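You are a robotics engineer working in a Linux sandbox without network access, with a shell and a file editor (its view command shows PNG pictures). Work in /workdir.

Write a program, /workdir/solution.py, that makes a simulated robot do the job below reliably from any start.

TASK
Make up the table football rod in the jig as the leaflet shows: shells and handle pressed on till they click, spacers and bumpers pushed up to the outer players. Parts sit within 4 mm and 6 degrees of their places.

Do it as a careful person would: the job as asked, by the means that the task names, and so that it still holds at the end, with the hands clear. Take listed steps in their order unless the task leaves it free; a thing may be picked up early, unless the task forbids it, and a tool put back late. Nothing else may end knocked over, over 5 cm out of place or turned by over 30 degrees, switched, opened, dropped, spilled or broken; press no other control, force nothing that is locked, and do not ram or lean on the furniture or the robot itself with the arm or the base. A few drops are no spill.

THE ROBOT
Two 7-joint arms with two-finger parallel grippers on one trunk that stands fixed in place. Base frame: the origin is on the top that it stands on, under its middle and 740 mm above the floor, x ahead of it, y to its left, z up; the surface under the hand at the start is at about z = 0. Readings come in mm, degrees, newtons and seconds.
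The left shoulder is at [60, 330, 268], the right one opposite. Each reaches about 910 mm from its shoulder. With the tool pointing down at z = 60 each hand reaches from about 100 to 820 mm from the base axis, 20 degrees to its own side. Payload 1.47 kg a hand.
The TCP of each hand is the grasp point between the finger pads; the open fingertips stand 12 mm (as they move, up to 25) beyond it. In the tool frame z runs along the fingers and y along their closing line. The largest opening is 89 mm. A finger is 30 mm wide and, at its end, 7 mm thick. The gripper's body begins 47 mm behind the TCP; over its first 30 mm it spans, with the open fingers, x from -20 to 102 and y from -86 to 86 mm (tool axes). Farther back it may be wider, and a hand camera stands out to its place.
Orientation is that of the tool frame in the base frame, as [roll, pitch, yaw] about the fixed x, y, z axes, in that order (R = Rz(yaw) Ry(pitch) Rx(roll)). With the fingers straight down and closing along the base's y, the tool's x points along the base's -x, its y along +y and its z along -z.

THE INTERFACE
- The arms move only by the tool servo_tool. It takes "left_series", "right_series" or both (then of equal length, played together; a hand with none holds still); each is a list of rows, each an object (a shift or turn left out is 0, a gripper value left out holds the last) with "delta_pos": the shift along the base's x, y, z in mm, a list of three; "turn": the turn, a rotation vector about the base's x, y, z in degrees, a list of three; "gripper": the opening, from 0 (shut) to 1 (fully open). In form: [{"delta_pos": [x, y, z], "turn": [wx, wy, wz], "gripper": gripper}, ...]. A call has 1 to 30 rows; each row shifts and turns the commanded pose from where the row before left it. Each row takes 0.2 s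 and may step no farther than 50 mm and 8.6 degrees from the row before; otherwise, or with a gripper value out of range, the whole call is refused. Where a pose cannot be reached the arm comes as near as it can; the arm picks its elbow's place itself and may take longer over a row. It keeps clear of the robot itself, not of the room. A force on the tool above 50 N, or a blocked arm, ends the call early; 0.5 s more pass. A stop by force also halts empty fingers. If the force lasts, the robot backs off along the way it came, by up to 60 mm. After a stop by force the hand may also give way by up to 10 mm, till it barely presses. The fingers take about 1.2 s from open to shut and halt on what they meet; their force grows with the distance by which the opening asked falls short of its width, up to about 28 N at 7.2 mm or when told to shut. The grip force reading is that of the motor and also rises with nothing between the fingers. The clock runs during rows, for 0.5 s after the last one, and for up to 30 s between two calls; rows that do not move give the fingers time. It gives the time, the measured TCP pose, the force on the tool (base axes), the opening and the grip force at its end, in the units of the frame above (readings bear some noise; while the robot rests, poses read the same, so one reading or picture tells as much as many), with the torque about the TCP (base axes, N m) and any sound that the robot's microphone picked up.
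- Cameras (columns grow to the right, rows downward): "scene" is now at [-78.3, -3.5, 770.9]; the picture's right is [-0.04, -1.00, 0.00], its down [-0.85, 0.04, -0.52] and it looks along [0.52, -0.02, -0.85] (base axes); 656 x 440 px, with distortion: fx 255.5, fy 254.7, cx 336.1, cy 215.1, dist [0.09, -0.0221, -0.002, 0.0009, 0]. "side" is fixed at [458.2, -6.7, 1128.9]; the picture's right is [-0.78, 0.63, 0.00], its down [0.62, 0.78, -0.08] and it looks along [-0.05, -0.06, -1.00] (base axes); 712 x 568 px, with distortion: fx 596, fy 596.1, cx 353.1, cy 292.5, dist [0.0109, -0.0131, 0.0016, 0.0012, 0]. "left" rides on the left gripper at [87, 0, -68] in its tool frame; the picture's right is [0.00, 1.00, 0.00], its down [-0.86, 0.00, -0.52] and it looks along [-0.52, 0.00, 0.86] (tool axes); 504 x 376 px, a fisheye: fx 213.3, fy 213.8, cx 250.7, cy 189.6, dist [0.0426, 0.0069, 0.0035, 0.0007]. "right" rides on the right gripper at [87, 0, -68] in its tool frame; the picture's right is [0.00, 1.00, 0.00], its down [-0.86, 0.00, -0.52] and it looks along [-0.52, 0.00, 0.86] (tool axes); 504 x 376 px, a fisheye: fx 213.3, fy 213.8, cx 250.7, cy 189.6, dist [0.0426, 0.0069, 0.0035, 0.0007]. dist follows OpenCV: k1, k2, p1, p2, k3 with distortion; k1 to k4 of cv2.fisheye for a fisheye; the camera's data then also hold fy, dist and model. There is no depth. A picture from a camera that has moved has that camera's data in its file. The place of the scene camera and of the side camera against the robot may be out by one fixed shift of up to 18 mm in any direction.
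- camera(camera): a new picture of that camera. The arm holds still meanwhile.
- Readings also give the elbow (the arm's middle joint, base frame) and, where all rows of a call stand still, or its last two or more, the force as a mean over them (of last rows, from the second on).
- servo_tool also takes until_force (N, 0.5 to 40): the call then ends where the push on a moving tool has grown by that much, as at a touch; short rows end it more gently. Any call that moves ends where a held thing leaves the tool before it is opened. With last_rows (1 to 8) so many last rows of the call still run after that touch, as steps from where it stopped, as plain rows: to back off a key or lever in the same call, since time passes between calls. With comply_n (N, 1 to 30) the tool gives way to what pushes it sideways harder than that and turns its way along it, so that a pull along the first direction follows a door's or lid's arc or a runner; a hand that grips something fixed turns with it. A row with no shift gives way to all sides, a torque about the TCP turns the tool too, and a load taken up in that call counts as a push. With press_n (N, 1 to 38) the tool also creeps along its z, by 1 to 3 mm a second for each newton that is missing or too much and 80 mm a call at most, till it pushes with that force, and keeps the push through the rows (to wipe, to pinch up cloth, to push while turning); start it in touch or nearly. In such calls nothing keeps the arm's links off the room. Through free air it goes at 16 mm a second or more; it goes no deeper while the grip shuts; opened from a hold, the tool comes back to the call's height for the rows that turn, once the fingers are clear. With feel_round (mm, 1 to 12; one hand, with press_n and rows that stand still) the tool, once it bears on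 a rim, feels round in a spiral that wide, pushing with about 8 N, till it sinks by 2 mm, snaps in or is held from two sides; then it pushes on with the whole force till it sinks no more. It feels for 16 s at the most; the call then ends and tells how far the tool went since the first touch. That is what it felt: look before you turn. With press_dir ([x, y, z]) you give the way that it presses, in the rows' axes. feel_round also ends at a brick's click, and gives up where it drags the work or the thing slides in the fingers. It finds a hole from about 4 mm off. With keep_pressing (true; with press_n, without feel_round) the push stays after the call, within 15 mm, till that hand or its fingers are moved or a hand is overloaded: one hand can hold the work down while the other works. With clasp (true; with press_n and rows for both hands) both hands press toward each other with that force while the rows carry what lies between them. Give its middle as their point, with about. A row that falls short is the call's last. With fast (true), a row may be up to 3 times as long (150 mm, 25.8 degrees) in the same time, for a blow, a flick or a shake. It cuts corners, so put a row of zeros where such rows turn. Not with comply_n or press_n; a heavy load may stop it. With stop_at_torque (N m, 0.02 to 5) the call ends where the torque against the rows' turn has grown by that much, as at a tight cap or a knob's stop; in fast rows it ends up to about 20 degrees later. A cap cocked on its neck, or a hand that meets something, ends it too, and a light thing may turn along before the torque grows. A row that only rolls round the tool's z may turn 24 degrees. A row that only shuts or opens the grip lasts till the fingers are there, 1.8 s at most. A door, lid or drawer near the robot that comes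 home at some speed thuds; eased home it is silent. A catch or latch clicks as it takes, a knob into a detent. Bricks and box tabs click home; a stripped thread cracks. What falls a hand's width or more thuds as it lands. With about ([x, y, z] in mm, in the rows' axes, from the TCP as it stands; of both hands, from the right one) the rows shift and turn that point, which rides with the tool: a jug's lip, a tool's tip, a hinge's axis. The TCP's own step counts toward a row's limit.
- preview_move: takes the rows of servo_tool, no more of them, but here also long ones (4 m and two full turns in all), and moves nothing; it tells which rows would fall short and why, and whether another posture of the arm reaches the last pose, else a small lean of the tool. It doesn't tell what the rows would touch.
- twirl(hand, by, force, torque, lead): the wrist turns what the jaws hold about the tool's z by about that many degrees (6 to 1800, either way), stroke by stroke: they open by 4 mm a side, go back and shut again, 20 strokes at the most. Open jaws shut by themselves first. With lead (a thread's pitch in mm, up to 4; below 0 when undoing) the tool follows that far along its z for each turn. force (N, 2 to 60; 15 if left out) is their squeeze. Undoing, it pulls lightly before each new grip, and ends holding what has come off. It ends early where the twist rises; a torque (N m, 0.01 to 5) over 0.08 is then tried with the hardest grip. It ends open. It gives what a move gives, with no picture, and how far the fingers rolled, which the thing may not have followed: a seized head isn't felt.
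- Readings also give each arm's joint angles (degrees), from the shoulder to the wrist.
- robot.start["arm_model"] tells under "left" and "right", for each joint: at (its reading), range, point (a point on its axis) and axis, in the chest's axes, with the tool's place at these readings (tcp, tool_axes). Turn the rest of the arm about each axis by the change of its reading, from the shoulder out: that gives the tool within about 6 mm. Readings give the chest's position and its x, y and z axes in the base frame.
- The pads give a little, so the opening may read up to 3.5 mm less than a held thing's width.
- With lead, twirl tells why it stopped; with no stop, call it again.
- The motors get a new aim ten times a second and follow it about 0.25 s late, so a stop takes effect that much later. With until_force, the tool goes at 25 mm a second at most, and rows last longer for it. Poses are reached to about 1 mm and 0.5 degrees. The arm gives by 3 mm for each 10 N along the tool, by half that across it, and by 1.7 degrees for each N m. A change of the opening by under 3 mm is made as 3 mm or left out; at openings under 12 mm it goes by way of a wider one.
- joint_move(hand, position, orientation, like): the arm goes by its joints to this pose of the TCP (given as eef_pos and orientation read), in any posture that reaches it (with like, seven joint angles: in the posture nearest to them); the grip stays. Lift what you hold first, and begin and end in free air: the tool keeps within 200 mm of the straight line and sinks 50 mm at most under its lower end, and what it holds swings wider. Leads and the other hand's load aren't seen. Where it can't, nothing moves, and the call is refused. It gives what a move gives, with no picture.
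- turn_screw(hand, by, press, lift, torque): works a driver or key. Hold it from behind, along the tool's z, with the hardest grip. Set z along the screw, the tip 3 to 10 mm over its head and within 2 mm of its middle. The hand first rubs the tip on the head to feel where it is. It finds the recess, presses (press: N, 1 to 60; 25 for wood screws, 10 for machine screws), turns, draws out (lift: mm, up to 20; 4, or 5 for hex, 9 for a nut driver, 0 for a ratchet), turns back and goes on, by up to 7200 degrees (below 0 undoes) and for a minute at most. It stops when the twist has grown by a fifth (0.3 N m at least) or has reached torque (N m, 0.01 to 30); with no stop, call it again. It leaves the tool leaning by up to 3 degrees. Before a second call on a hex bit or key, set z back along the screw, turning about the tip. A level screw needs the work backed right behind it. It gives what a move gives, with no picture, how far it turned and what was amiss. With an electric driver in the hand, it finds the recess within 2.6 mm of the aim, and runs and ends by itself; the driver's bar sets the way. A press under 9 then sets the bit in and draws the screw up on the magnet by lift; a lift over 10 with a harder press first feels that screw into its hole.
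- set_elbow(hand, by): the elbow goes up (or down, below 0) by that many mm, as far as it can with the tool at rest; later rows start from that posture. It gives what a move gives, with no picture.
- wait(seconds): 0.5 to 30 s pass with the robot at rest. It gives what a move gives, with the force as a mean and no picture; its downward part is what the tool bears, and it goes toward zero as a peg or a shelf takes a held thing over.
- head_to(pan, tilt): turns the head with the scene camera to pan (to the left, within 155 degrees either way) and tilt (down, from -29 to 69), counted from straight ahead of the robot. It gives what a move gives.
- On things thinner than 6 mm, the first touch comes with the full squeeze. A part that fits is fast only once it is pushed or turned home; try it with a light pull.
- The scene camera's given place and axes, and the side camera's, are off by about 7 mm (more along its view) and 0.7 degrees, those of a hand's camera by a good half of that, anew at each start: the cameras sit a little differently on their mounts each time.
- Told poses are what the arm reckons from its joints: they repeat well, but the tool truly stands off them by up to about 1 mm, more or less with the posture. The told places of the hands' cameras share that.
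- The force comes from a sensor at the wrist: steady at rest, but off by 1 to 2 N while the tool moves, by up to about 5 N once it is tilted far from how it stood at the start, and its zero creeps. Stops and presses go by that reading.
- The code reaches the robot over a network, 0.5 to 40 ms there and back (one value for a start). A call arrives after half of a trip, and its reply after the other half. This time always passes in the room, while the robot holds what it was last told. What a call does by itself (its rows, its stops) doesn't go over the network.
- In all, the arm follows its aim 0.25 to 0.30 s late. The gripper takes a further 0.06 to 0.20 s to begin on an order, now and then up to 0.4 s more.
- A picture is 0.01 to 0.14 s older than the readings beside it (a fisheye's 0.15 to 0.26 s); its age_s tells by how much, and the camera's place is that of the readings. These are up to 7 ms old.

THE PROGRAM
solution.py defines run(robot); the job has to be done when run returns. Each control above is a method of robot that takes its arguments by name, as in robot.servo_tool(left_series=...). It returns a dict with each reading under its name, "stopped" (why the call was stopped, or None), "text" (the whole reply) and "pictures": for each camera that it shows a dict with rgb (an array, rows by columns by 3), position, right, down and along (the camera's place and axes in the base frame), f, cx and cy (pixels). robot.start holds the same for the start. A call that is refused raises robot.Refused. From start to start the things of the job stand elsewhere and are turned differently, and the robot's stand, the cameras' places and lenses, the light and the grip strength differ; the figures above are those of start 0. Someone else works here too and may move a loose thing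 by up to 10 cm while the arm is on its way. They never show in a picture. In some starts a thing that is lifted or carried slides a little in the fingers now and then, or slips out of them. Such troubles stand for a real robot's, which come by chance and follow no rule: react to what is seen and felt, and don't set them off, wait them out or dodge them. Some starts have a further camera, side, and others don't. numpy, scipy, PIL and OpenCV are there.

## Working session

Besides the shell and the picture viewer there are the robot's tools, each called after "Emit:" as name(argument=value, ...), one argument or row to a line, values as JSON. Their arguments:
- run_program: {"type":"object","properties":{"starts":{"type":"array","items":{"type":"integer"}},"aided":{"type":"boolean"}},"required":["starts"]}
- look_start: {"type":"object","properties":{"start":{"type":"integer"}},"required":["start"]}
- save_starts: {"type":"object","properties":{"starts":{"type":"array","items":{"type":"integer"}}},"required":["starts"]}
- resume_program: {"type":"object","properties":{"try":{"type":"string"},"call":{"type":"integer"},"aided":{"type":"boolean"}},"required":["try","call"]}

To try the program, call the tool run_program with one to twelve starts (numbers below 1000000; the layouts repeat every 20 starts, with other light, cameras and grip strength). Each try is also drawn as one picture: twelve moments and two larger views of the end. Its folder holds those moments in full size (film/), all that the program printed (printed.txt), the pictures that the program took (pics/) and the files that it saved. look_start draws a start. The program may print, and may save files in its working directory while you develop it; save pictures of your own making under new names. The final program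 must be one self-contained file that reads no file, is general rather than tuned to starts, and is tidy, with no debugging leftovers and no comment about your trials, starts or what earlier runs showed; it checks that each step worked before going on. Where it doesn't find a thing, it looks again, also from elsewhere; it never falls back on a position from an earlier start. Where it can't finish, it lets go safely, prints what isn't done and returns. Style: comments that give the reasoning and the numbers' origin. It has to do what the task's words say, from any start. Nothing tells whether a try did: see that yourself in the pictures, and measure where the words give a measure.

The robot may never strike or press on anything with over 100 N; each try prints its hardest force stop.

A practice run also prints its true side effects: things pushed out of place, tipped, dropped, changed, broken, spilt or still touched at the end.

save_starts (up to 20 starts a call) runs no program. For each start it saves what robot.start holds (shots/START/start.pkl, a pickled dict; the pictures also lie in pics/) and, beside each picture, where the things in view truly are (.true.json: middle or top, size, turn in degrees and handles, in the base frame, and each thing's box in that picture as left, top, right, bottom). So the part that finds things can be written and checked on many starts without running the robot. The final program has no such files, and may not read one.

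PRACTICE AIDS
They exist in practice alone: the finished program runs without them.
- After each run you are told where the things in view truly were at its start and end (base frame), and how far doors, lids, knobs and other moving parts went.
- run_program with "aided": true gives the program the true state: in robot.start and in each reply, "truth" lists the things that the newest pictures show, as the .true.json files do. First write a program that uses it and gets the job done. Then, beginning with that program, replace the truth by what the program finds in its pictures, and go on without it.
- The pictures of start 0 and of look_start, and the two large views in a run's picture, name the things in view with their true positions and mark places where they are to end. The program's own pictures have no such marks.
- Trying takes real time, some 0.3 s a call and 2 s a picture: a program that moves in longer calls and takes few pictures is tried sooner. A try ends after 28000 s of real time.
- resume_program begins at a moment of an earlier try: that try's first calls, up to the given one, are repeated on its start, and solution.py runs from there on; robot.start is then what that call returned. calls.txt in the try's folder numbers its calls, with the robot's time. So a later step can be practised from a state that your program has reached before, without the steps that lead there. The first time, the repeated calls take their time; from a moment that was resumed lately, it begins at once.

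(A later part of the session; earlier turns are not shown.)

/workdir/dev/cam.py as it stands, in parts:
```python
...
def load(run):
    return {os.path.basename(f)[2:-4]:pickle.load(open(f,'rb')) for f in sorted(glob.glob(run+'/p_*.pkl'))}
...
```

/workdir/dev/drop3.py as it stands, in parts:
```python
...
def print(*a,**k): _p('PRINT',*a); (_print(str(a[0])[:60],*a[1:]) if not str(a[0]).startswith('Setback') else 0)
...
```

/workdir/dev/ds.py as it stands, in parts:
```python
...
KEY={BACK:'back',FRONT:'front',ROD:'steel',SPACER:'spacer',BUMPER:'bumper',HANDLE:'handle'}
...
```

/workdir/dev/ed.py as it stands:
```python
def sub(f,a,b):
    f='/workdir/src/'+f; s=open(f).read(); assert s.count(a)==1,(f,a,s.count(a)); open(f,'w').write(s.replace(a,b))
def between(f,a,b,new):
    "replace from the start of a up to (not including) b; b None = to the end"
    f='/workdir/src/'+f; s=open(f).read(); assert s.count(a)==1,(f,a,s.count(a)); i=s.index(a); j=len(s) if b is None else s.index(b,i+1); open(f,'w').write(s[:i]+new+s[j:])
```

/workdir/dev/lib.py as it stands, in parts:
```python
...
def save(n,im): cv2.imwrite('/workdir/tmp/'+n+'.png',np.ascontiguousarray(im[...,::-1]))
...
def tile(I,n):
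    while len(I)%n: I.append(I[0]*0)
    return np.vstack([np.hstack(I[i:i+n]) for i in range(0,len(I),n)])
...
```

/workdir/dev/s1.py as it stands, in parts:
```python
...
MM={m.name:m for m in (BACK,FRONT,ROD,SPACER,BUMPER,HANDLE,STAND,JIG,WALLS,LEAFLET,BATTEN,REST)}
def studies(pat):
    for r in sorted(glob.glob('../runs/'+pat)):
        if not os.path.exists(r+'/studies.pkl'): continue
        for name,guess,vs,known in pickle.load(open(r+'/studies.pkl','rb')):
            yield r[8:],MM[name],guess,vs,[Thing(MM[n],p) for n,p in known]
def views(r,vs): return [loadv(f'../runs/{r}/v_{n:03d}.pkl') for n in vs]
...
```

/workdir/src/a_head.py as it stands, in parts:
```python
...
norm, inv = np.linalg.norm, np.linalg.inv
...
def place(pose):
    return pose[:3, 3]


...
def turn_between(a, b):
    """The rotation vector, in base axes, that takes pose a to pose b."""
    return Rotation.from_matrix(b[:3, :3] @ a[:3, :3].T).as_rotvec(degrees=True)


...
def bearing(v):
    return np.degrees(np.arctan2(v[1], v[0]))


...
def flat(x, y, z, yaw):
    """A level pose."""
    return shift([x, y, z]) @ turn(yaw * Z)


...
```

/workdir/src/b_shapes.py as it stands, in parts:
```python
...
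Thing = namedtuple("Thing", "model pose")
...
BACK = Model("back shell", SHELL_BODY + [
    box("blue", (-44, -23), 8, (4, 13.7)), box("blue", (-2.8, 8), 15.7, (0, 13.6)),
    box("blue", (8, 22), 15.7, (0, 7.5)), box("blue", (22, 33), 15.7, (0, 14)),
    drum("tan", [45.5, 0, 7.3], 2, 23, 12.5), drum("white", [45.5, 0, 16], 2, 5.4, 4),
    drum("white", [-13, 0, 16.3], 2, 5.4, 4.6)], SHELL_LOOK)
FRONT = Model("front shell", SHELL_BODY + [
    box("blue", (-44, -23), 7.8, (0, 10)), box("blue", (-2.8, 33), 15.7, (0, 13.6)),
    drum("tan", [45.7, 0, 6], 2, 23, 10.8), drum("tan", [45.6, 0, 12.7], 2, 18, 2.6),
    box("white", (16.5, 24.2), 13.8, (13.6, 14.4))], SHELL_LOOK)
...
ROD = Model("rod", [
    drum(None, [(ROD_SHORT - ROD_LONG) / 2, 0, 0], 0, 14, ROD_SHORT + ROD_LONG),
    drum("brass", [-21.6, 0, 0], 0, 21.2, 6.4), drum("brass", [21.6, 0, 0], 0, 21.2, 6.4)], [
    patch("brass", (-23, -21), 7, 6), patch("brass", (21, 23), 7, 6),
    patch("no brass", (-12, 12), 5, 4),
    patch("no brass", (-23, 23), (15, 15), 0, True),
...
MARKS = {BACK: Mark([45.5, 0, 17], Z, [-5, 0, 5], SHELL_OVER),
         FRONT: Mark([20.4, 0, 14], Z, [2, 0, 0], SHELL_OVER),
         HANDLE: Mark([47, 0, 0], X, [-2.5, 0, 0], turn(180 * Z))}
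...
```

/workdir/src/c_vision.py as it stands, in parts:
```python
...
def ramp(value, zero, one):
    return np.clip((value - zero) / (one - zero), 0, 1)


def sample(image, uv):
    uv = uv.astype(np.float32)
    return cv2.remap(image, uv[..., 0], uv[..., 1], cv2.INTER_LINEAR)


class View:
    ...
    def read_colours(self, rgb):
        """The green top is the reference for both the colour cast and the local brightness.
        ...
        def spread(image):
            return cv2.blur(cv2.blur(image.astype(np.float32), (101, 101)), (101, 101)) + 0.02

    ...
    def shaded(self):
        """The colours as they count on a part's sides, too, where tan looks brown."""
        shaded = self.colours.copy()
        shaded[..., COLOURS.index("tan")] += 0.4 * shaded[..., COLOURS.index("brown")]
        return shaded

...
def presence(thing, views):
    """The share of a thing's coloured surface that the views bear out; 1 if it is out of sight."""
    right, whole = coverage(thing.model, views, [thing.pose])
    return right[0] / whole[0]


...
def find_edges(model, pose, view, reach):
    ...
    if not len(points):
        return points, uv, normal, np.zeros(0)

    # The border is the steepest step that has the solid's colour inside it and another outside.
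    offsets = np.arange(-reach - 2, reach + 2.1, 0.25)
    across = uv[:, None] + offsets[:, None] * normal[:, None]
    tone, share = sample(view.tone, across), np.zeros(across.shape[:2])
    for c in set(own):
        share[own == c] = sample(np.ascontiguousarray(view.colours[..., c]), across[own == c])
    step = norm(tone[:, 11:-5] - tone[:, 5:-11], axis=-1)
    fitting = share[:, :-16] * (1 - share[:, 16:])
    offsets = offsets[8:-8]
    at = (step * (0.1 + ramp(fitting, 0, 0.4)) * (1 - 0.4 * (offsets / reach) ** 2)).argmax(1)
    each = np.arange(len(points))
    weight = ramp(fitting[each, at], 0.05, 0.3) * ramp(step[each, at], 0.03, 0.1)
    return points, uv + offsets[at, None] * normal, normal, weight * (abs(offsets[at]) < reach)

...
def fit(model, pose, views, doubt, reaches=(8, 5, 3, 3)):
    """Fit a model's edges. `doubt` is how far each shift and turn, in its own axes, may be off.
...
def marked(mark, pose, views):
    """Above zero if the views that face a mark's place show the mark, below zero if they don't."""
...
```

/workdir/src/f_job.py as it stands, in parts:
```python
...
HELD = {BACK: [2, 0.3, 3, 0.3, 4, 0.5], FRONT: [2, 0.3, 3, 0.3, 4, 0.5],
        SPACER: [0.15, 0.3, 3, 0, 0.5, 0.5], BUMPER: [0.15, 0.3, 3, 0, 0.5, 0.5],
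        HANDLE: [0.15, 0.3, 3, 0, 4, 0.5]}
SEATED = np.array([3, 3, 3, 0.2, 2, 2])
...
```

```bash
cd /workdir && sed -n 1,150p src/c_vision.py; cat dev/lib.py
```

```text
# ------------------------------------------------------------------------------------- hand
# Sizes beyond those in the robot's description are measured in the cameras' pictures of the hands.

FULLY_OPEN = 89
FINGER_HALF = 15
# The hand camera in the tool frame, as its pictures' data give it.
CAMERA = shift([86.6, 0, -67.9]) @ turn([-24.39, -24.39, 87.55])


def tip_length(opening):
    """How far the fingertips stand beyond the TCP (measured by touching the table)."""
    return np.interp(opening, [0, 16, 32, 45, 60, 89], [24.5, 25.2, 25, 23.5, 21, 12.5])


def fingers(opening):
    """The fingers in the tool frame: 7 mm thick over the last 10 mm, 14 mm above."""
    gap, tip = opening / 2, tip_length(opening)
    return [box(None, FINGER_HALF + wider, (s * gap, s * (gap + thick)), (tip - a, tip - b))
            for s in (-1, 1) for wider, thick, a, b in ((0, 7, 0, 10), (1, 14, 10, 45))]


def palm(opening):
    """The knuckles and the palm in the tool frame."""
    gap, tip = opening / 2, tip_length(opening)
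    return [box(None, 22, 56, (-80, -46)), box(None, 36, 54, (-175, -80))] + [
        box(None, 12, (s * gap, s * (gap + out)), (tip - a, tip - b))
        for s in (-1, 1) for out, a, b in ((26, 45, 58), (52 - opening / 9, 58, 90))]


HAND_FITTINGS = [box(None, (76, 110), 16, (-100, -62)), box(None, (36, 76), 8, (-125, -88)),
                 box(None, (-60, -30), 18, (-122, -78))]        # camera, its bracket, plug


# ----------------------------------------------------------------------------------- seeing

def ramp(value, zero, one):
    return np.clip((value - zero) / (one - zero), 0, 1)


def sample(image, uv):
    uv = uv.astype(np.float32)
    return cv2.remap(image, uv[..., 0], uv[..., 1], cv2.INTER_LINEAR)


class View:
    """A hand camera's picture: its geometry, and how much each pixel is of each colour."""

    def __init__(self, picture, tool, opening, mount):
        self.tool, self.opening = tool, opening
        self.focal = np.array([picture["f"], picture["fy"]])
        self.centre = np.array([picture["cx"], picture["cy"]])
        self.lens = np.r_[np.array(picture["dist"])[::-1], 1]
        self.read_colours(picture["rgb"].astype(np.float32) + 4)
        self.set_mount(mount)
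        self.mask_hand()

    def read_colours(self, rgb):
        """The green top is the reference for both the colour cast and the local brightness.

        It is scaled to red 0.82, green 1, blue 0.72; the bounds on hue, saturation and value then
        enclose each material's pixels, lit or shaded.
        """
        r, g, b = cv2.GaussianBlur(rgb, (0, 0), 1).transpose(2, 0, 1)
        top = (g * g > 1.3 * r * b) & (g > 0.98 * r) & (g > b) & (g > 25)
        seen = np.median(rgb[top], 0) if top.sum() > 500 else np.array([84, 102, 74])
        self.rgb = rgb * np.float32([0.82, 1, 0.72] / seen)
        self.tone = np.sqrt(cv2.GaussianBlur(self.rgb, (0, 0), 0.6))
        hue, sat, value = cv2.cvtColor(self.tone ** 2, cv2.COLOR_RGB2HSV).transpose(2, 0, 1)

        def spread(image):
            return cv2.blur(cv2.blur(image.astype(np.float32), (101, 101)), (101, 101)) + 0.02

        def about(middle, width):
            return ramp(abs(wrap(hue - middle)), width + 6, width)

        value = value * spread(top) / spread(top * value)
        warm = about(26, 22)
        self.colours = np.stack([
            about(99, 28) * ramp(sat, 0.1, 0.17),
            about(222, 22) * ramp(sat, 0.3, 0.45),
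            about(0, 9) * ramp(sat, 0.42, 0.55),
            warm * ramp(sat, 0.2, 0.3) * ramp(value, 0.9, 1.3),
            warm * ramp(sat, 0.12, 0.2) * ramp(value, 1.5, 1.15),
            about(40, 8) * ramp(sat, 0.42, 0.6),
            ramp(sat, 0.24, 0.15) * ramp(value, 0.6, 1.1),
            ramp(sat, 0.5, 0.3) * ramp(value, 0.55, 0.3)], -1)

    @cached_property
    def shaded(self):
        """The colours as they count on a part's sides, too, where tan looks brown."""
        shaded = self.colours.copy()
        shaded[..., COLOURS.index("tan")] += 0.4 * shaded[..., COLOURS.index("brown")]
        return shaded

    def set_mount(self, mount):
        """The mount's error is a shift and a turn in the camera's own axes."""
        self.camera = self.tool @ CAMERA @ shift(mount[:3]) @ turn(mount[3:])
        self.eye = place(self.camera)

    def mask_hand(self):
        """Mark the pixels that show neither the hand itself nor the rim round the fisheye."""
        rows, columns = self.rgb.shape[:2]
        uv = np.stack(np.meshgrid(np.arange(0.5, columns, 2), np.arange(0.5, rows, 2)), -1)
        hit, _ = cast(fingers(self.opening) + palm(self.opening),
                      carry(inv(self.tool), self.eye), self.rays(uv) @ self.tool[:3, :3])
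        clear = (hit < 0) & (norm(uv - self.centre, axis=-1) < 0.49 * columns)
        self.clear = cv2.resize(clear.astype(np.float32), (columns, rows))
        self.clear[[0, -1]] = self.clear[:, [0, -1]] = 0
        self.well_clear = cv2.erode(self.clear, np.ones((9, 9)))

    def project(self, points):
        q = (points - self.eye) @ self.camera[:3, :3]
        aside = np.hypot(q[..., 0], q[..., 1]) + 1e-9
        theta = np.arctan2(aside, q[..., 2])
        scale = theta * np.polyval(self.lens, theta ** 2) / aside
        return q[..., :2] * scale[..., None] * self.focal + self.centre

    def pixels(self, points):
        limit = np.array(self.clear.shape[::-1]) - 1
        return np.moveaxis(np.clip(np.rint(self.project(points)), 0, limit).astype(int), -1, 0)

    def rays(self, uv):
        m = (uv - self.centre) / self.focal
        theta = bent = norm(m, axis=-1, keepdims=True) + 1e-9
        for _ in range(8):
            theta = bent / np.polyval(self.lens, theta ** 2)
        return np.concatenate([m / bent * np.sin(theta), np.cos(theta)], -1) @ self.camera[:3, :3].T


def colours_at(views, points):
    """How much each point is of each colour. Steep views count most: less hides from them."""
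    total = np.full(points.shape[:-1] + (len(COLOURS),), 0.3e-6, np.float32)
    weights = np.full(points.shape[:-1], 1e-6, np.float32)
    for view in views:
        u, v = view.pixels(points)
        weight = view.well_clear[v, u] * unit(view.eye - points)[..., 2].astype(np.float32) ** 12
        total += weight[..., None] * view.colours[v, u]
        weights += weight
    return total / weights[..., None]


def likeness(model, views, poses):
    """For each pose, the share (0 to 1) of the model's patches that look as they should."""
    seen = colours_at(views, np.array([carry(pose, model.probes) for pose in poses]))
    seen = seen[:, np.arange(len(model.probes)), model.colour]
    return np.where(model.absent, 1 - seen, seen) @ model.weight


import glob,pickle,json,os,time,sys
exec(''.join(open(f).read() for f in sorted(glob.glob('/workdir/src/*.py'))))
np.set_printoptions(precision=2,suppress=True,linewidth=200)
def save(n,im): cv2.imwrite('/workdir/tmp/'+n+'.png',np.ascontiguousarray(im[...,::-1]))
def loadv(f,mount=None):
    d=pickle.load(open(f,'rb')); v=View(d['pic'],d['pose'],d['opening'],d['mount'] if mount is None else mount); v.d=d; return v
def draw(v,model,pose,im=None,f=3,reach=3):
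    if im is None: im=cv2.resize((255*np.clip(v.tone/1.6,0,1)).astype(np.uint8),None,fx=f,fy=f,interpolation=cv2.INTER_CUBIC)
    P,uv,n,w=find_edges(model,pose,v,reach)
    for a,b,ww in zip(v.project(carry(pose,P)),uv,w):
        a=tuple(np.int32((a+.5)*f)); b=tuple(np.int32((b+.5)*f))
        if ww>.3: cv2.line(im,a,b,(255,255,0))
        cv2.circle(im,a,1,(0,255,0) if ww>.3 else (255,0,255),-1)
    return im
def crop(v,im,pose,w=420,h=420,f=3):
    c=v.project(place(pose))*f; return cv2.getRectSubPix(im,(w,h),(float(c[0]),float(c[1])))
def tile(I,n):
    while len(I)%n: I.append(I[0]*0)
    return np.vstack([np.hstack(I[i:i+n]) for i in range(0,len(I),n)])
def loadp(f,hand,mount):
    d=pickle.load(open(f,'rb')); s=d['state']
    P=shift(s[hand+'_eef_pos']); P[:3,:3]=Rotation.from_euler('xyz',s[hand+'_orientation'],degrees=True).as_matrix()
    v=View(d['pictures'][hand],P,s[hand+'_opening'],np.array(mount,float)); v.d=d; return v
def pic(v): return np.ascontiguousarray((255*np.clip(v.tone/1.6,0,1)).astype(np.uint8))
```

```bash
cd /workdir/dev && python3 - <<'EOF'
from ed import *
f='c_vision.py'
sub(f,'self.read_colours(picture','self.balance(picture')
between(f,'    def read_colours(self, rgb):','        def spread(image):','''    def balance(self, rgb):
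        """Take out the colour cast, by scaling the green top to red 0.82, green 1, blue 0.72."""
        r, g, b = cv2.GaussianBlur(rgb, (0, 0), 1).transpose(2, 0, 1)
        self.top = (g * g > 1.3 * r * b) & (g > 0.98 * r) & (g > b) & (g > 25)
        seen = np.median(rgb[self.top], 0) if self.top.sum() > 500 else np.array([84, 102, 74])
        self.rgb = rgb * np.float32([0.82, 1, 0.72] / seen)

    @cached_property
    def tone(self):
        """The picture less its grain; the root lets edges in the shade count, too."""
        return np.sqrt(cv2.GaussianBlur(self.rgb, (0, 0), 0.6))

    @cached_property
    def colours(self):
        """The bounds on hue, saturation and value enclose each material's pixels, lit or shaded.

        The top is the reference for the local brightness. Half precision saves memory.
        """
        smooth = cv2.GaussianBlur(self.rgb, (0, 0), 0.6)
        hue, sat, value = cv2.cvtColor(smooth, cv2.COLOR_RGB2HSV).transpose(2, 0, 1)

''')
sub(f,'spread(top) / spread(top * value)','spread(self.top) / spread(self.top * value)')
sub(f,'self.colours = np.stack([','return np.stack([')
sub(f,'ramp(value, 0.55, 0.3)], -1)','ramp(value, 0.55, 0.3)], -1).astype(np.float16)')
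sub(f,'sample(np.ascontiguousarray(view.colours[..., c]), ','sample(view.colours[..., c].astype(np.float32), ')
EOF
sed -n '/^def heart/,/^def marked/p' ../src/c_vision.py
```

```text
def heart(model, about, views, known):
    """The point near `about`, outside the known things, where all views show the model's colour."""
    steps = np.arange(-84, 85, 3)
    grid = np.stack(np.meshgrid(about[0] + steps, about[1] + steps, np.arange(2, 70, 3.0)), -1)
    points, shares = grid.reshape(-1, 3), []
    for view in views:
        u, v = view.pixels(points)
        shares.append(np.where(view.well_clear[v, u], view.colours[v, u, model.colour[0]], 0.6))
    share = np.prod(shares, 0) * (np.max(shares, 0) > 0.6)
    for other, pose in known:
        live = np.flatnonzero(share)
        share[live] *= distance(other.solids, carry(inv(pose), points[live])) > 4
    return points[gaussian_filter(share.reshape(grid.shape[:3]), 2.5, mode="constant").argmax()]


def marked(mark, pose, views):
```

```bash
cd /workdir/dev && python3 - <<'EOF'
from ed import *
f='c_vision.py'
sub(f,'''        shares.append(np.where(view.well_clear[v, u], view.colours[v, u, model.colour[0]], 0.6))
''','''        seen = view.colours[v, u, model.colour[0]].astype(np.float32)
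        shares.append(np.where(view.well_clear[v, u], seen, 0.6))
''')
EOF
python3 m9.py; cat > m10.py <<'EOF'
# replay fits of a run; compare with the stored results
from lib import *
from s1 import MM,views
worst=0
for r in sys.argv[1:]:
  for who,name,pose,vs,res,share in pickle.load(open('../runs/%s/fits.pkl'%r,'rb')):
    m=MM[name]
    if who=='inspect' and m is not ROD: p,s=fit(m,pose,views(r,vs),SEATED,(10,6,3,3))
    elif who=='see_load': p,s=fit(m,pose,views(r,vs),HELD[m],(12,8,5,3,3))
    else: continue
    worst=np.maximum(worst,[norm(place(p)-place(res)),norm(turn_between(p,res)),abs(s-share)])
print(worst)
EOF
python3 m10.py 038_start115 038_start197; python3 s1.py '034_start8[0-3]'; grep -n "colours\[" ../src/c_vision.py | cut -c1-140
```

```text
import peak 99 now 99 cpu 1
4 views peak 134 now 127 cpu 1
{'top': ('bool', 185), 'rgb': ('float32', 2220), 'clear': ('float32', 740), 'well_clear': ('float32', 740)}
jig peak 192 now 155 cpu 3
fixtures peak 234 now 203 cpu 7
calib peak 234 now 209 cpu 8
[-2.27  2.58  0.62 -0.19 -0.07  0.18] [239.82  10.38   0.  ]
calib peak 239 now 239 cpu 9
[ 3.14 -0.03  2.55  0.19  0.08  0.21] [240.17  10.4    0.  ]
sight peak 272 now 227 cpu 20
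[4785.11   -2.    151.5 ]
study peak 272 now 107 cpu 21
[462.49  -7.58  26.4 ]
[0.03 0.05 0.01]
034_start82 back shell 30 NONE, 117 from guess true [124. 222.   9.] t161
034_start82 front shell 78 NONE, 68 from guess true [ 192. -294.    7.] t0
034_start82 front shell 87 NONE, 126 from guess true [ 192. -294.    7.] t0
034_start82 front shell 94 NONE, 21 from guess true [191. 110.  45.] t0
034_start82 front shell 97 NONE, 2 from guess true [ 192. -294.    7.] t0
034_start82 front shell 104 NONE, 10 from guess true [ 192. -294.    7.] t0
034_start82 front shell 113 NONE, 127 from guess true [ 192. -294.    7.] t0
034_start82 front shell 120 NONE, 21 from guess true [191. 110.  45.] t0
034_start82 front shell 123 NONE, 0 from guess true [ 192. -294.    7.] t0
034_start82 front shell 130 NONE, 8 from guess true [ 192. -294.    7.] t0
034_start82 front shell 133 NONE, 36 from guess true [191. -40.  45.] t0
034_start82 front shell 142 NONE, 124 from guess true [ 192. -294.    7.] t0
034_start82 front shell 149 NONE, 21 from guess true [191. 110.  45.] t0
034_start82 front shell 152 NONE, 3 from guess true [ 192. -294.    7.] t0
034_start82 front shell 159 NONE, 9 from guess true [ 192. -294.    7.] t0
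034_start82 front shell 162 NONE, 129 from guess true [ 192. -294.    7.] t0
034_start82 front shell 171 NONE, 123 from guess true [ 192. -294.    7.] t0
034_start82 front shell 178 NONE, 21 from guess true [191. 110.  45.] t0
034_start82 front shell 184 NONE, 2 from guess true [ 181. -282.    7.] t0
034_start82 front shell 200 NONE, 1 from guess true [ 181. -282.    7.] t0
034_start82 front shell 203 NONE, 21 from guess true [191. 110.  45.] t0
034_start82 front shell 206 NONE, 105 from guess true [ 181. -282.    7.] t0
034_start82 front shell 219 err [-0.5  0.3  5.5] dtilt 28 true [ 181. -282.    7.] t0
034_start82 front shell 226 NONE, 1 from guess true [ 181. -282.    7.] t0
034_start82 front shell 229 NONE, 21 from guess true [191. 110.  45.] t0
034_start82 front shell 232 NONE, 106 from guess true [ 181. -282.    7.] t0
14 of 40 good; 4.2 s each
147:        total += weight[..., None] * view.colours[v, u]
279:        share[own == c] = sample(view.colours[..., c].astype(np.float32), across[own == c])
326:        seen = view.colours[v, u, model.colour[0]].astype(np.float32)
```

```bash
cd /workdir/dev; cat > s3.py <<'EOF'
from s1 import *
I=[]
for r,m,guess,vs,known in studies('034_start82'):
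    if vs[0] not in (30,97,104,123,184,219): continue
    V=views(r,vs); x=min([x for v in V for x in v.d['truth'] if KEY[m] in x['name']],key=lambda x:norm(x['centre']-place(guess)))
    T=flat(*x['centre'][:2],0,x['yaw']+90)
    p,share=fit(m,T,V,2*np.array([1,1,1,3,2,2]),(10,6,4,3,3))
    print(vs,x['centre'],x['yaw'],'guess',place(guess),bearing(guess[:3,0]).round(),'share %.2f pres %.2f'%(share,presence(Thing(m,p),V)),place(p)-place(T),'marks',[round(marked(MARKS[k],t,V),2) for k in (BACK,FRONT) for t in (p,p@MARKS[m].turned_over)])
    if vs[0] in(30,97,184): I+=[v.d['pic']['rgb'] for v in V]
save('a',tile(I,3))
EOF
python3 s3.py; sed -n '/^def coverage/,/^def polish/p' ../src/c_vision.py
```

```text
[30, 31, 32] [124.0, 222.0, 9.0] 129.0 guess [176.68 125.4   38.  ] -5.0 share 0.18 pres 0.29 [-5.48 -7.18  0.12] marks [np.float64(-0.33), np.float64(0.0), np.float64(-0.35), np.float64(0.0)]
[97, 98, 99] [192.0, -294.0, 7.0] -169.0 guess [ 189.84 -293.89    0.  ] -75.0 share 0.43 pres 0.47 [-0.43 -0.35  0.4 ] marks [np.float64(-0.63), np.float64(0.0), np.float64(-0.14), np.float64(0.0)]
[104, 105, 106] [192.0, -294.0, 7.0] -169.0 guess [ 201.91 -294.09    0.  ] -90.0 share 0.46 pres 0.50 [ 0.84 -0.15 -0.77] marks [np.float64(-0.05), np.float64(0.0), np.float64(0.59), np.float64(0.0)]
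[123, 124, 125] [192.0, -294.0, 7.0] -169.0 guess [ 191.99 -293.55    0.  ] -76.0 share 0.44 pres 0.46 [-0.7  -0.3   0.16] marks [np.float64(-0.45), np.float64(0.0), np.float64(0.06), np.float64(0.0)]
[184, 185, 186] [181.0, -282.0, 7.0] -169.0 guess [ 179.39 -280.71    0.  ] -78.0 share 0.51 pres 0.50 [-0.18  0.02 -0.11] marks [np.float64(-0.62), np.float64(0.0), np.float64(-0.04), np.float64(0.0)]
[219, 220, 221] [181.0, -282.0, 7.0] -169.0 guess [ 179.7  -281.17    0.  ] -81.0 share 0.49 pres 0.49 [-0.47  0.02 -0.14] marks [np.float64(-0.85), np.float64(0.0), np.float64(-0.02), np.float64(0.0)]
def coverage(model, views, poses):
    """For each pose, the model's area in the views that has its colour, and its whole area."""
    points, normals, paint = model.facets
    poses = np.array(poses)
    axes = poses[:, :3, :3].transpose(0, 2, 1)
    points, normals = points @ axes + poses[:, None, :3, 3], normals @ axes
    right = whole = 1e-6
    for view in views:
        u, v = view.pixels(points)
        area = np.maximum(0, (normals * unit(view.eye - points)).sum(-1)) * view.clear[v, u]
        right, whole = right + (area * view.shaded[v, u, paint]).sum(1), whole + area.sum(1)
    return right, whole


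def gain(model, views, poses):
    """How well each pose explains the views; unlike likeness, for a thing that is any way up.

    Area of the wrong colour counts against a pose, but less, as something may be hiding it.
    """
    right, whole = coverage(model, views, poses)
    return right - 0.4 * whole


def presence(thing, views):
    """The share of a thing's coloured surface that the views bear out; 1 if it is out of sight."""
    right, whole = coverage(thing.model, views, [thing.pose])
    return right[0] / whole[0]


def polish(score, pose, scatter, rounds=8):
```

View /workdir/tmp/a.png

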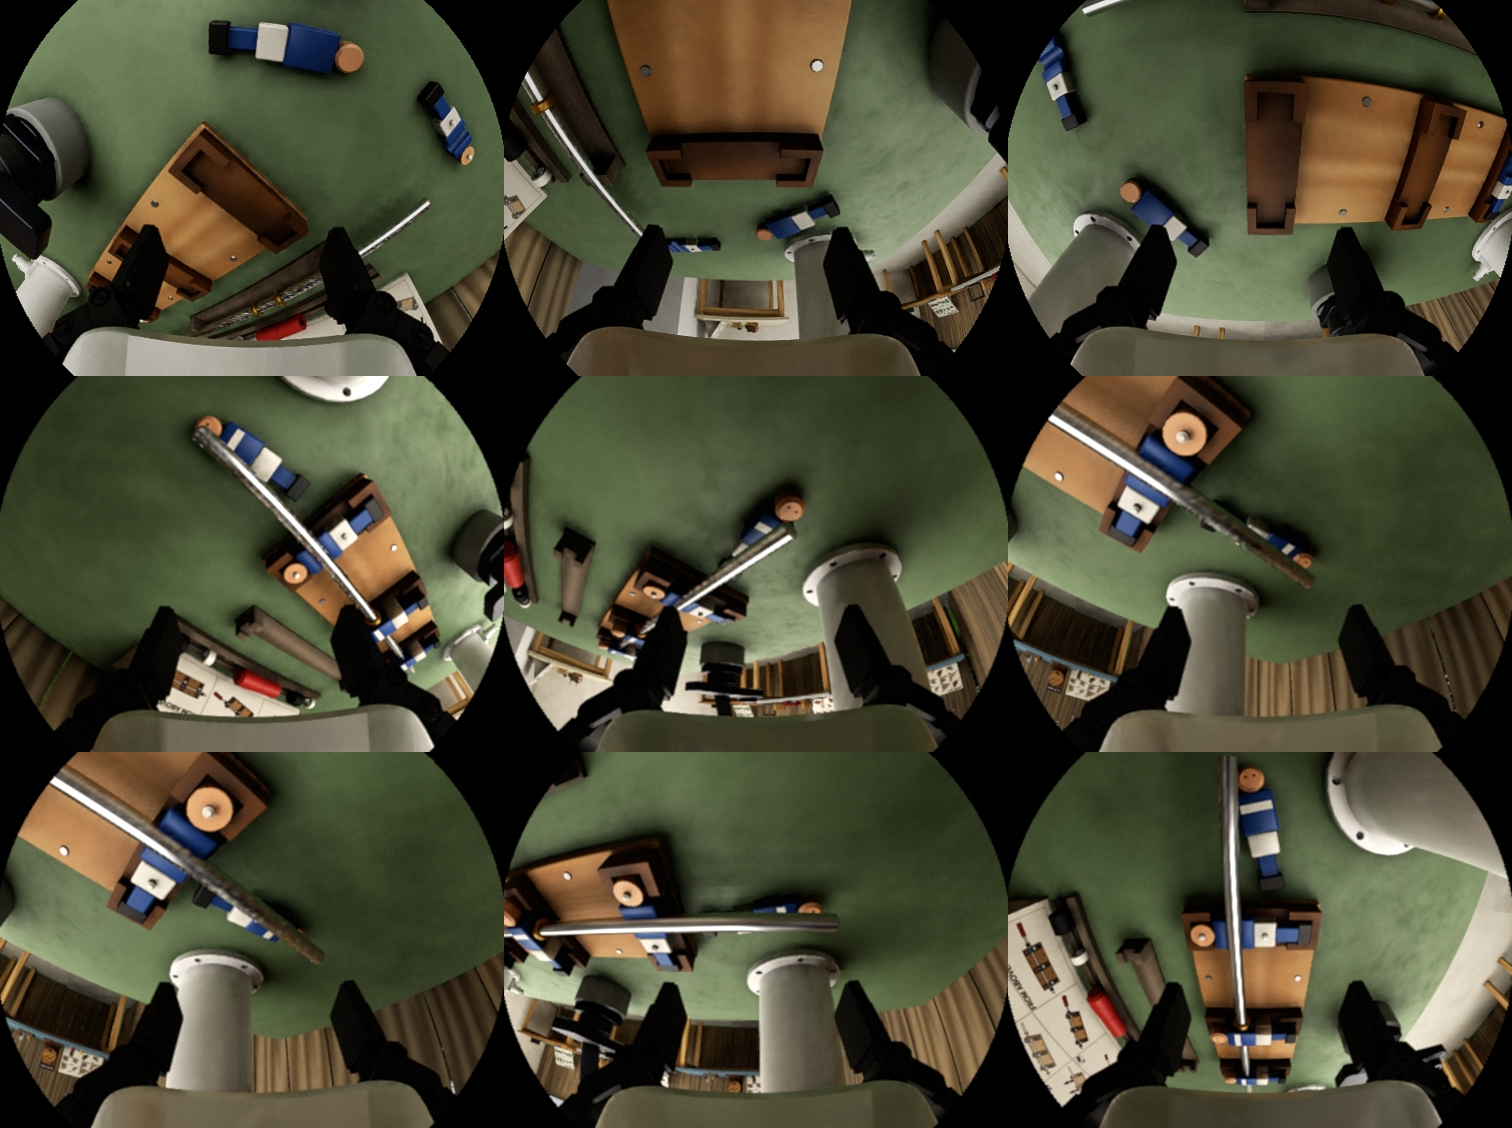

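```bash
cd /workdir && ./lg.sh 034_start82 150 | grep -v "STUDY.*None\|seen lea\|inspect" | sed -n '/DROP front/,$p' | head -50; sed -n '/^def locate/,/^def heart/p' src/c_vision.py
```

```text
c450 DROP front row 0
c454 PRINT Setback: dropped on purpose.
c466 STUDY front [74, 75, 76] [235 -293.4 38] -> fr [259.5 -297.5 -0.1] up [0 0 1] err [0.3 -0.5 0.1] -0.3 tilt 0
c470 TAKE left front cost 43 w 25.6 [259.5 -297.5 0] tw -81/0 -> [189.7 -190 38] tw -0/0
c473 PRINT Setback: a front does not lie where it did.
c555 PRINT Setback: a front is not to be found.
c632 PRINT Setback: a front is not to be found.
c720 PRINT Setback: a front is not to be found.
c777 STUDY front [181, 182, 183] [192.7 -292.9 0] -> fr [191.4 -294.2 0.3] up [0 0 1] err [-0.6 -0.2 0.5] 0.6 tilt 0
c777 DRAG? left front [191.4 -294.2 0] cost 154 at [181 -245 13.7] way [-12 13.5 0] tw -90/5
c785 feel draw_out l [0 0 -26] -> True went [0 -1 -20.1] at [176.2 -246 38.6] F [-0.1 0.1 0.6] g 0.0
c787 PRINT Setback: the left hand fell short of its aim.
c876 PRINT Setback: a front is not to be found.
c952 PRINT Setback: a front is not to be found.
c987 STUDY front [245, 246, 247] [179.3 -282.3 0] -> fr [180.9 -281.8 0.4] up [0 0.1 1] err [-0.7 0.2 0.6] 0.0 tilt 0
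c987 DRAG? right front [180.9 -281.8 0] cost 136 at [175 -249 10] way [-13.6 -11.8 0] tw 180/25
c995 feel draw_out r [0 0 -26] -> True went [0.5 0 -20] at [175.5 -245 35.2] F [-0.2 0.2 0.2] g 0.0
c997 PRINT Setback: no hand could fetch a front from where it lay.
c1009 STUDY front [248, 249, 250] [167.3 -293.6 0] -> fr [168.3 -292.2 -0.3] up [0 0 1] err [0 -0.2 -0.1] 0.5 tilt 0
c1012 TAKE right front cost 116 w 23.2 [168.3 -292.2 0] tw 101/34 -> [257.3 -310 0] tw 90/34
c1015 fit locate front [251] [-5.1 0.1 0.1 0 -0.2 -2.1] share 0.71 pres 0.52 err [0.3 -1.2 0.3] 0.3 tilt 0
c1015 fit locate front [251] [1.2 1.3 0.1 0 -0.2 0.9] share 0.71 pres 0.52 err [0.3 -1.1 0.3] 0.2 tilt 0
c1023 feel set_down r [0 0 -30] -> True went [-0.2 0.1 -25.2] at [257.1 -253.2 32] F [-0.6 -0.1 -0.6] g 24.1
c1030 TAKE left front cost 45 w 25.6 [257.3 -310 0] tw 90/0 -> [189.7 -190 38] tw 180/0
c1034 fit locate front [252] [-1.4 -0.1 -0.3 0 0.2 0.6] share 0.92 pres 0.76 err [0.9 1.3 -0.1] -0.3 tilt 0
c1034 fit locate front [252] [2.6 0.1 -0.3 0 0.2 1.3] share 0.92 pres 0.76 err [0.9 1.3 -0.1] -0.3 tilt 0
c1042 fit see_load front [253] [1.7 0.1 -0.2 -0.1 -0.6 0.1] share 0.88 pres 0.63 err [0.7 0 -0.6] 0.6 tilt 0
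c1044 feel lay l [0 0 -16] -> True went [0.8 -0.6 -9] at [169.5 -190.6 70.4] F [-0.5 -0.1 -0.7] g 25.8
c1062 feel push r [0 0 -15] -> True went [1 0.6 -8.4] at [206.7 -189.5 77.5] F [-0.4 0.3 0.6] g 0.0
c1067 ! servo_tool heard: snap 38
c1070 PUSH the right front short 0.6 snapped True tw 45/0 seat-truth err [-1.3 0 0.2] -0.0 tilt 0
c1074 Traceback (most recent call last):
 File "solution.py", line 2169, in run
 try: _run(_R(robot))
 ~~~~^^^^^^^^^^^
 File "solution.py", line 2084, in run
 job.work()
 ~~~~~~~~^^
 File "solution.py", line 2068, in work
 self.assemble()
 ~~~~~~~~~~~~~^^
 File "solution.py", line 2046, in assemble
 self.bring(step)
 ~~~~~~~~~~^^^^^^
 File "solution.py", line 2207, in _br
 if step.model is SPACER: self.leave(); raise SystemError('(planned stop:s done)')
 ^^^^^^^^^^^^^^^^^^^^^^^^^^^^^^^^^^^^^^^^^^^^^^^^
SystemError: (planned stop:s done)

c1074 PRINT CRASH (planned stop:s done)
def locate(part, view):
    """Where exactly a part lies; None unless it still is about where it was seen."""
    model, pose = part
    # It has kept its height, and a groove or a rest keeps a round part's heading.
    doubt = np.array([[5, 5, 0.3], [0.3, 0.3, 0.4 if model in RINGS or model is ROD else 4]])
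    doubt = (doubt @ pose[:3, :3] ** 2).ravel()
    scatter = 0.8 * doubt * (doubt > 1)
    starts = [polish(partial(gain, model, [view]), pose, scatter)[0]]
    if pose[2, 2] > 0.95:
        pose, score = polish(partial(likeness, model, [view]), pose, scatter)
        if score < 0.6 or (model in SHELLS and shell_kind(pose, [view]) is not model):
            return None
    pose, share = max((fit(model, start, [view], doubt) for start in starts + [pose]),
                      key=lambda hit: hit[1])
    # One view shows few of a part's edges well. Beyond 15 mm or degrees the hold needs replanning.
    turned_over = model in MARKS and marked(MARKS[model], pose, [view]) < -0.25
    return pose if share > 0.3 and near(pose, part.pose, 15, 15) and not turned_over else None


def make_out(model, guess, views, known):
    """The part, any way up, that lies near a guess among known things; None if none fits.

    A shell comes out as the other kind if it shows that kind's mark.
    """
    def reading(kind, pose, doubt):
        pose, share = fit(kind, pose, views, doubt, (10, 6, 4, 3, 3))
        evidence = 3 * marked(MARKS[kind], pose, views) if kind in MARKS else 0
        return share + evidence + 0.3 * (kind is model), share, Thing(kind, pose)

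    def consider(pose, doubt, odds=1):
        twins = [pose, pose @ MARKS[model].turned_over] if model in MARKS else [pose]
        _, share, part = best(reading(kind, twin, doubt) for kind in akin(model) for twin in twins)
        # No part can reach into the top or into a known thing, nor be the same as one.
        core = carry(part.pose, model.facets[0] - 2 * model.facets[1])
        sunk = np.mean(np.min([distance(m.solids, carry(inv(p), core)) for m, p in known]
                              + [core[:, 2]], 0) < 0)
        if share > 0.45 and presence(part, views) > 0.5 and sunk < 0.1:
            found.append((odds * share * score([part.pose])[0], part))

    # Start from the guess and from each way up that the part can lie, at its best heading.
    found, starts, score = [], [guess], partial(gain, model, views)
    if model is not ROD:
        ways_up = [turn(roll * X) @ shift([-15, 0, -7]) for roll in range(0, 360, 90)]
        at = heart(model, place(guess), views, known)
        for way_up in ways_up if model in SHELLS else [np.eye(4), turn(90 * Y)]:
            poses = [flat(*at, yaw) @ way_up for yaw in range(0, 360, 10)]
            starts.append(poses[score(poses).argmax()])
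    scatter = np.array([1, 1, 1, 3 * (model in SHELLS), *[15 / model.half[0] ** 0.5] * 2])
    for pose in starts:
        for size in (6, 2.5):
            pose, _ = polish(score, pose, size * scatter)
        consider(pose, 2 * scatter)
    if found and model in RINGS:    # a ring's outline tells little of its tilt: favour lying still
        x, y, _ = place(best(found)[1].pose)
        consider(shift([x, y, LENGTH[model] / 2]) @ turn(90 * Y), [0, 2, 2, 0, 0, 0], 1.5)
        for yaw in range(0, 180, 20):
            consider(flat(x, y, model.half[2], yaw), [2, 2, 0, 0, 0, 10], 1.5)
    return best(found)[1] if found else None


def find_screw(view, at, reach):
    """The pixel of the screw head, a grey 8 mm disc on the orange board, near a point; or None."""
    cell, half = 0.25, 6.5
    steps = np.arange(-reach - half, reach + half + cell / 2, cell)
    grid = np.stack(np.meshgrid(steps, steps, [0], indexing="ij"), -1)[:, :, 0]
    uv = view.project(at + grid)
    rgb, clear = sample(view.rgb, uv), sample(view.clear, uv)
    n, middle = int(half / cell), len(steps) // 2
    disc = norm(grid[middle - n:middle + n + 1, middle - n:middle + n + 1], axis=-1) < 4
    grey = np.clip((rgb[..., 2] + 0.04) / (rgb[..., 0] + 0.04), 0, 0.9)
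    match = cv2.matchTemplate(grey, cv2.GaussianBlur(np.float32(disc), (0, 0), 2),
                              cv2.TM_CCOEFF_NORMED)
    match[cv2.erode(clear, np.ones((2 * n + 1, 2 * n + 1)))[n:-n, n:-n] < 0.9] = 0
    i, j = np.unravel_index(match.argmax(), match.shape)
    return uv[i + n, j + n] if match[i, j] > 0.78 else None


def calibrate(views, jig):
    """The camera's mount and the jig's pose that make all views agree on the jig's screws."""
    # The mount may be off by as much as its specification says; then the jig's x, y, z and yaw.
    doubt = np.array([4, 4, 5, 0.5, 0.5, 0.5, 20, 20, 0, 5])

    def screws(x):
        for view in views:
            view.set_mount((x * doubt)[:6])
        return carry(jig @ flat(*(x * doubt)[6:]), SCREWS)

    def misses(x):
        at = screws(x)
        return np.concatenate([(view.project(at[i]) - uv) / noise for view, i, uv, noise in seen])

    x = np.zeros(10)
    for reach in (18, 4):       # mm: what the mount's error can add up to, then what is left of it
        # A screw's pixel is good to about 0.25, the hand's place to about 0.3 mm.
        seen = [(view, i, find_screw(view, screw, reach),
                 np.hypot(0.25, 0.3 * view.focal[0] / norm(view.eye - screw)))
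                for i, screw in enumerate(screws(x)) for view in views]
        seen = [s for s in seen if s[2] is not None]
        if len(seen) < 12:
            raise Trouble("too few of the jig's screws are to be seen")
        for scale in (30, 8, 2):
            x = refine(misses, x, lambda miss: 1 / (1 + (miss / scale) ** 2))
    if np.median(abs(misses(x))) > 1.5:
        raise Trouble("the views of the jig's screws do not agree")
    return (x * doubt)[:6], jig @ flat(*(x * doubt)[6:])
```

```bash
cd /workdir; ls; ls src src_v2f; wc -l src/*.py solution.py; diff -r src src_v2f; cat mk.sh; cmp solution.py tmp/final_039.py && echo same
```

```text
dev
lg.sh
lst.py
mk.sh
pics
runs
shots
solution.py
src
src_v1
src_v2a
src_v2b
src_v2c
src_v2d
src_v2e
src_v2f
start0
tmp
src:
a_head.py
b_shapes.py
c_vision.py
d_arm.py
e_plan.py
f_job.py

src_v2f:
a_head.py
b_shapes.py
c_vision.py
d_arm.py
e_plan.py
f_job.py
   112 src/a_head.py
   255 src/b_shapes.py
   451 src/c_vision.py
   230 src/d_arm.py
   473 src/e_plan.py
   602 src/f_job.py
  2114 solution.py
  4237 total
diff -r src/c_vision.py src_v2f/c_vision.py
55c55
<         self.balance(picture["rgb"].astype(np.float32) + 4)
---
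>         self.read_colours(picture["rgb"].astype(np.float32) + 4)
59,69c59,60
<     def balance(self, rgb):
<         """Take out the colour cast, by scaling the green top to red 0.82, green 1, blue 0.72."""
<         r, g, b = cv2.GaussianBlur(rgb, (0, 0), 1).transpose(2, 0, 1)
<         self.top = (g * g > 1.3 * r * b) & (g > 0.98 * r) & (g > b) & (g > 25)
<         seen = np.median(rgb[self.top], 0) if self.top.sum() > 500 else np.array([84, 102, 74])
<         self.rgb = rgb * np.float32([0.82, 1, 0.72] / seen)
< 
<     @cached_property
<     def tone(self):
<         """The picture less its grain; the root lets edges in the shade count, too."""
<         return np.sqrt(cv2.GaussianBlur(self.rgb, (0, 0), 0.6))
---
>     def read_colours(self, rgb):
>         """The green top is the reference for both the colour cast and the local brightness.
71,75c62,63
<     @cached_property
<     def colours(self):
<         """The bounds on hue, saturation and value enclose each material's pixels, lit or shaded.
< 
<         The top is the reference for the local brightness. Half precision saves memory.
---
>         It is scaled to red 0.82, green 1, blue 0.72; the bounds on hue, saturation and value then
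>         enclose each material's pixels, lit or shaded.
77,78c65,70
<         smooth = cv2.GaussianBlur(self.rgb, (0, 0), 0.6)
<         hue, sat, value = cv2.cvtColor(smooth, cv2.COLOR_RGB2HSV).transpose(2, 0, 1)
---
>         r, g, b = cv2.GaussianBlur(rgb, (0, 0), 1).transpose(2, 0, 1)
>         top = (g * g > 1.3 * r * b) & (g > 0.98 * r) & (g > b) & (g > 25)
>         seen = np.median(rgb[top], 0) if top.sum() > 500 else np.array([84, 102, 74])
>         self.rgb = rgb * np.float32([0.82, 1, 0.72] / seen)
>         self.tone = np.sqrt(cv2.GaussianBlur(self.rgb, (0, 0), 0.6))
>         hue, sat, value = cv2.cvtColor(self.tone ** 2, cv2.COLOR_RGB2HSV).transpose(2, 0, 1)
86c78
<         value = value * spread(self.top) / spread(self.top * value)
---
>         value = value * spread(top) / spread(top * value)
88c80
<         return np.stack([
---
>         self.colours = np.stack([
96c88
<             ramp(sat, 0.5, 0.3) * ramp(value, 0.55, 0.3)], -1).astype(np.float16)
---
>             ramp(sat, 0.5, 0.3) * ramp(value, 0.55, 0.3)], -1)
279c271
<         share[own == c] = sample(view.colours[..., c].astype(np.float32), across[own == c])
---
>         share[own == c] = sample(np.ascontiguousarray(view.colours[..., c]), across[own == c])
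326,327c318
<         seen = view.colours[v, u, model.colour[0]].astype(np.float32)
<         shares.append(np.where(view.well_clear[v, u], seen, 0.6))
---
>         shares.append(np.where(view.well_clear[v, u], view.colours[v, u, model.colour[0]], 0.6))
#!/bin/bash
cd /workdir; if [ "$1" = final ]; then cat src/*.py > solution.py; else cat src/*.py dev/dbg.py $1 > solution.py; fi; (cd tmp; python3 -c "exec(open('../solution.py').read())")
same
```

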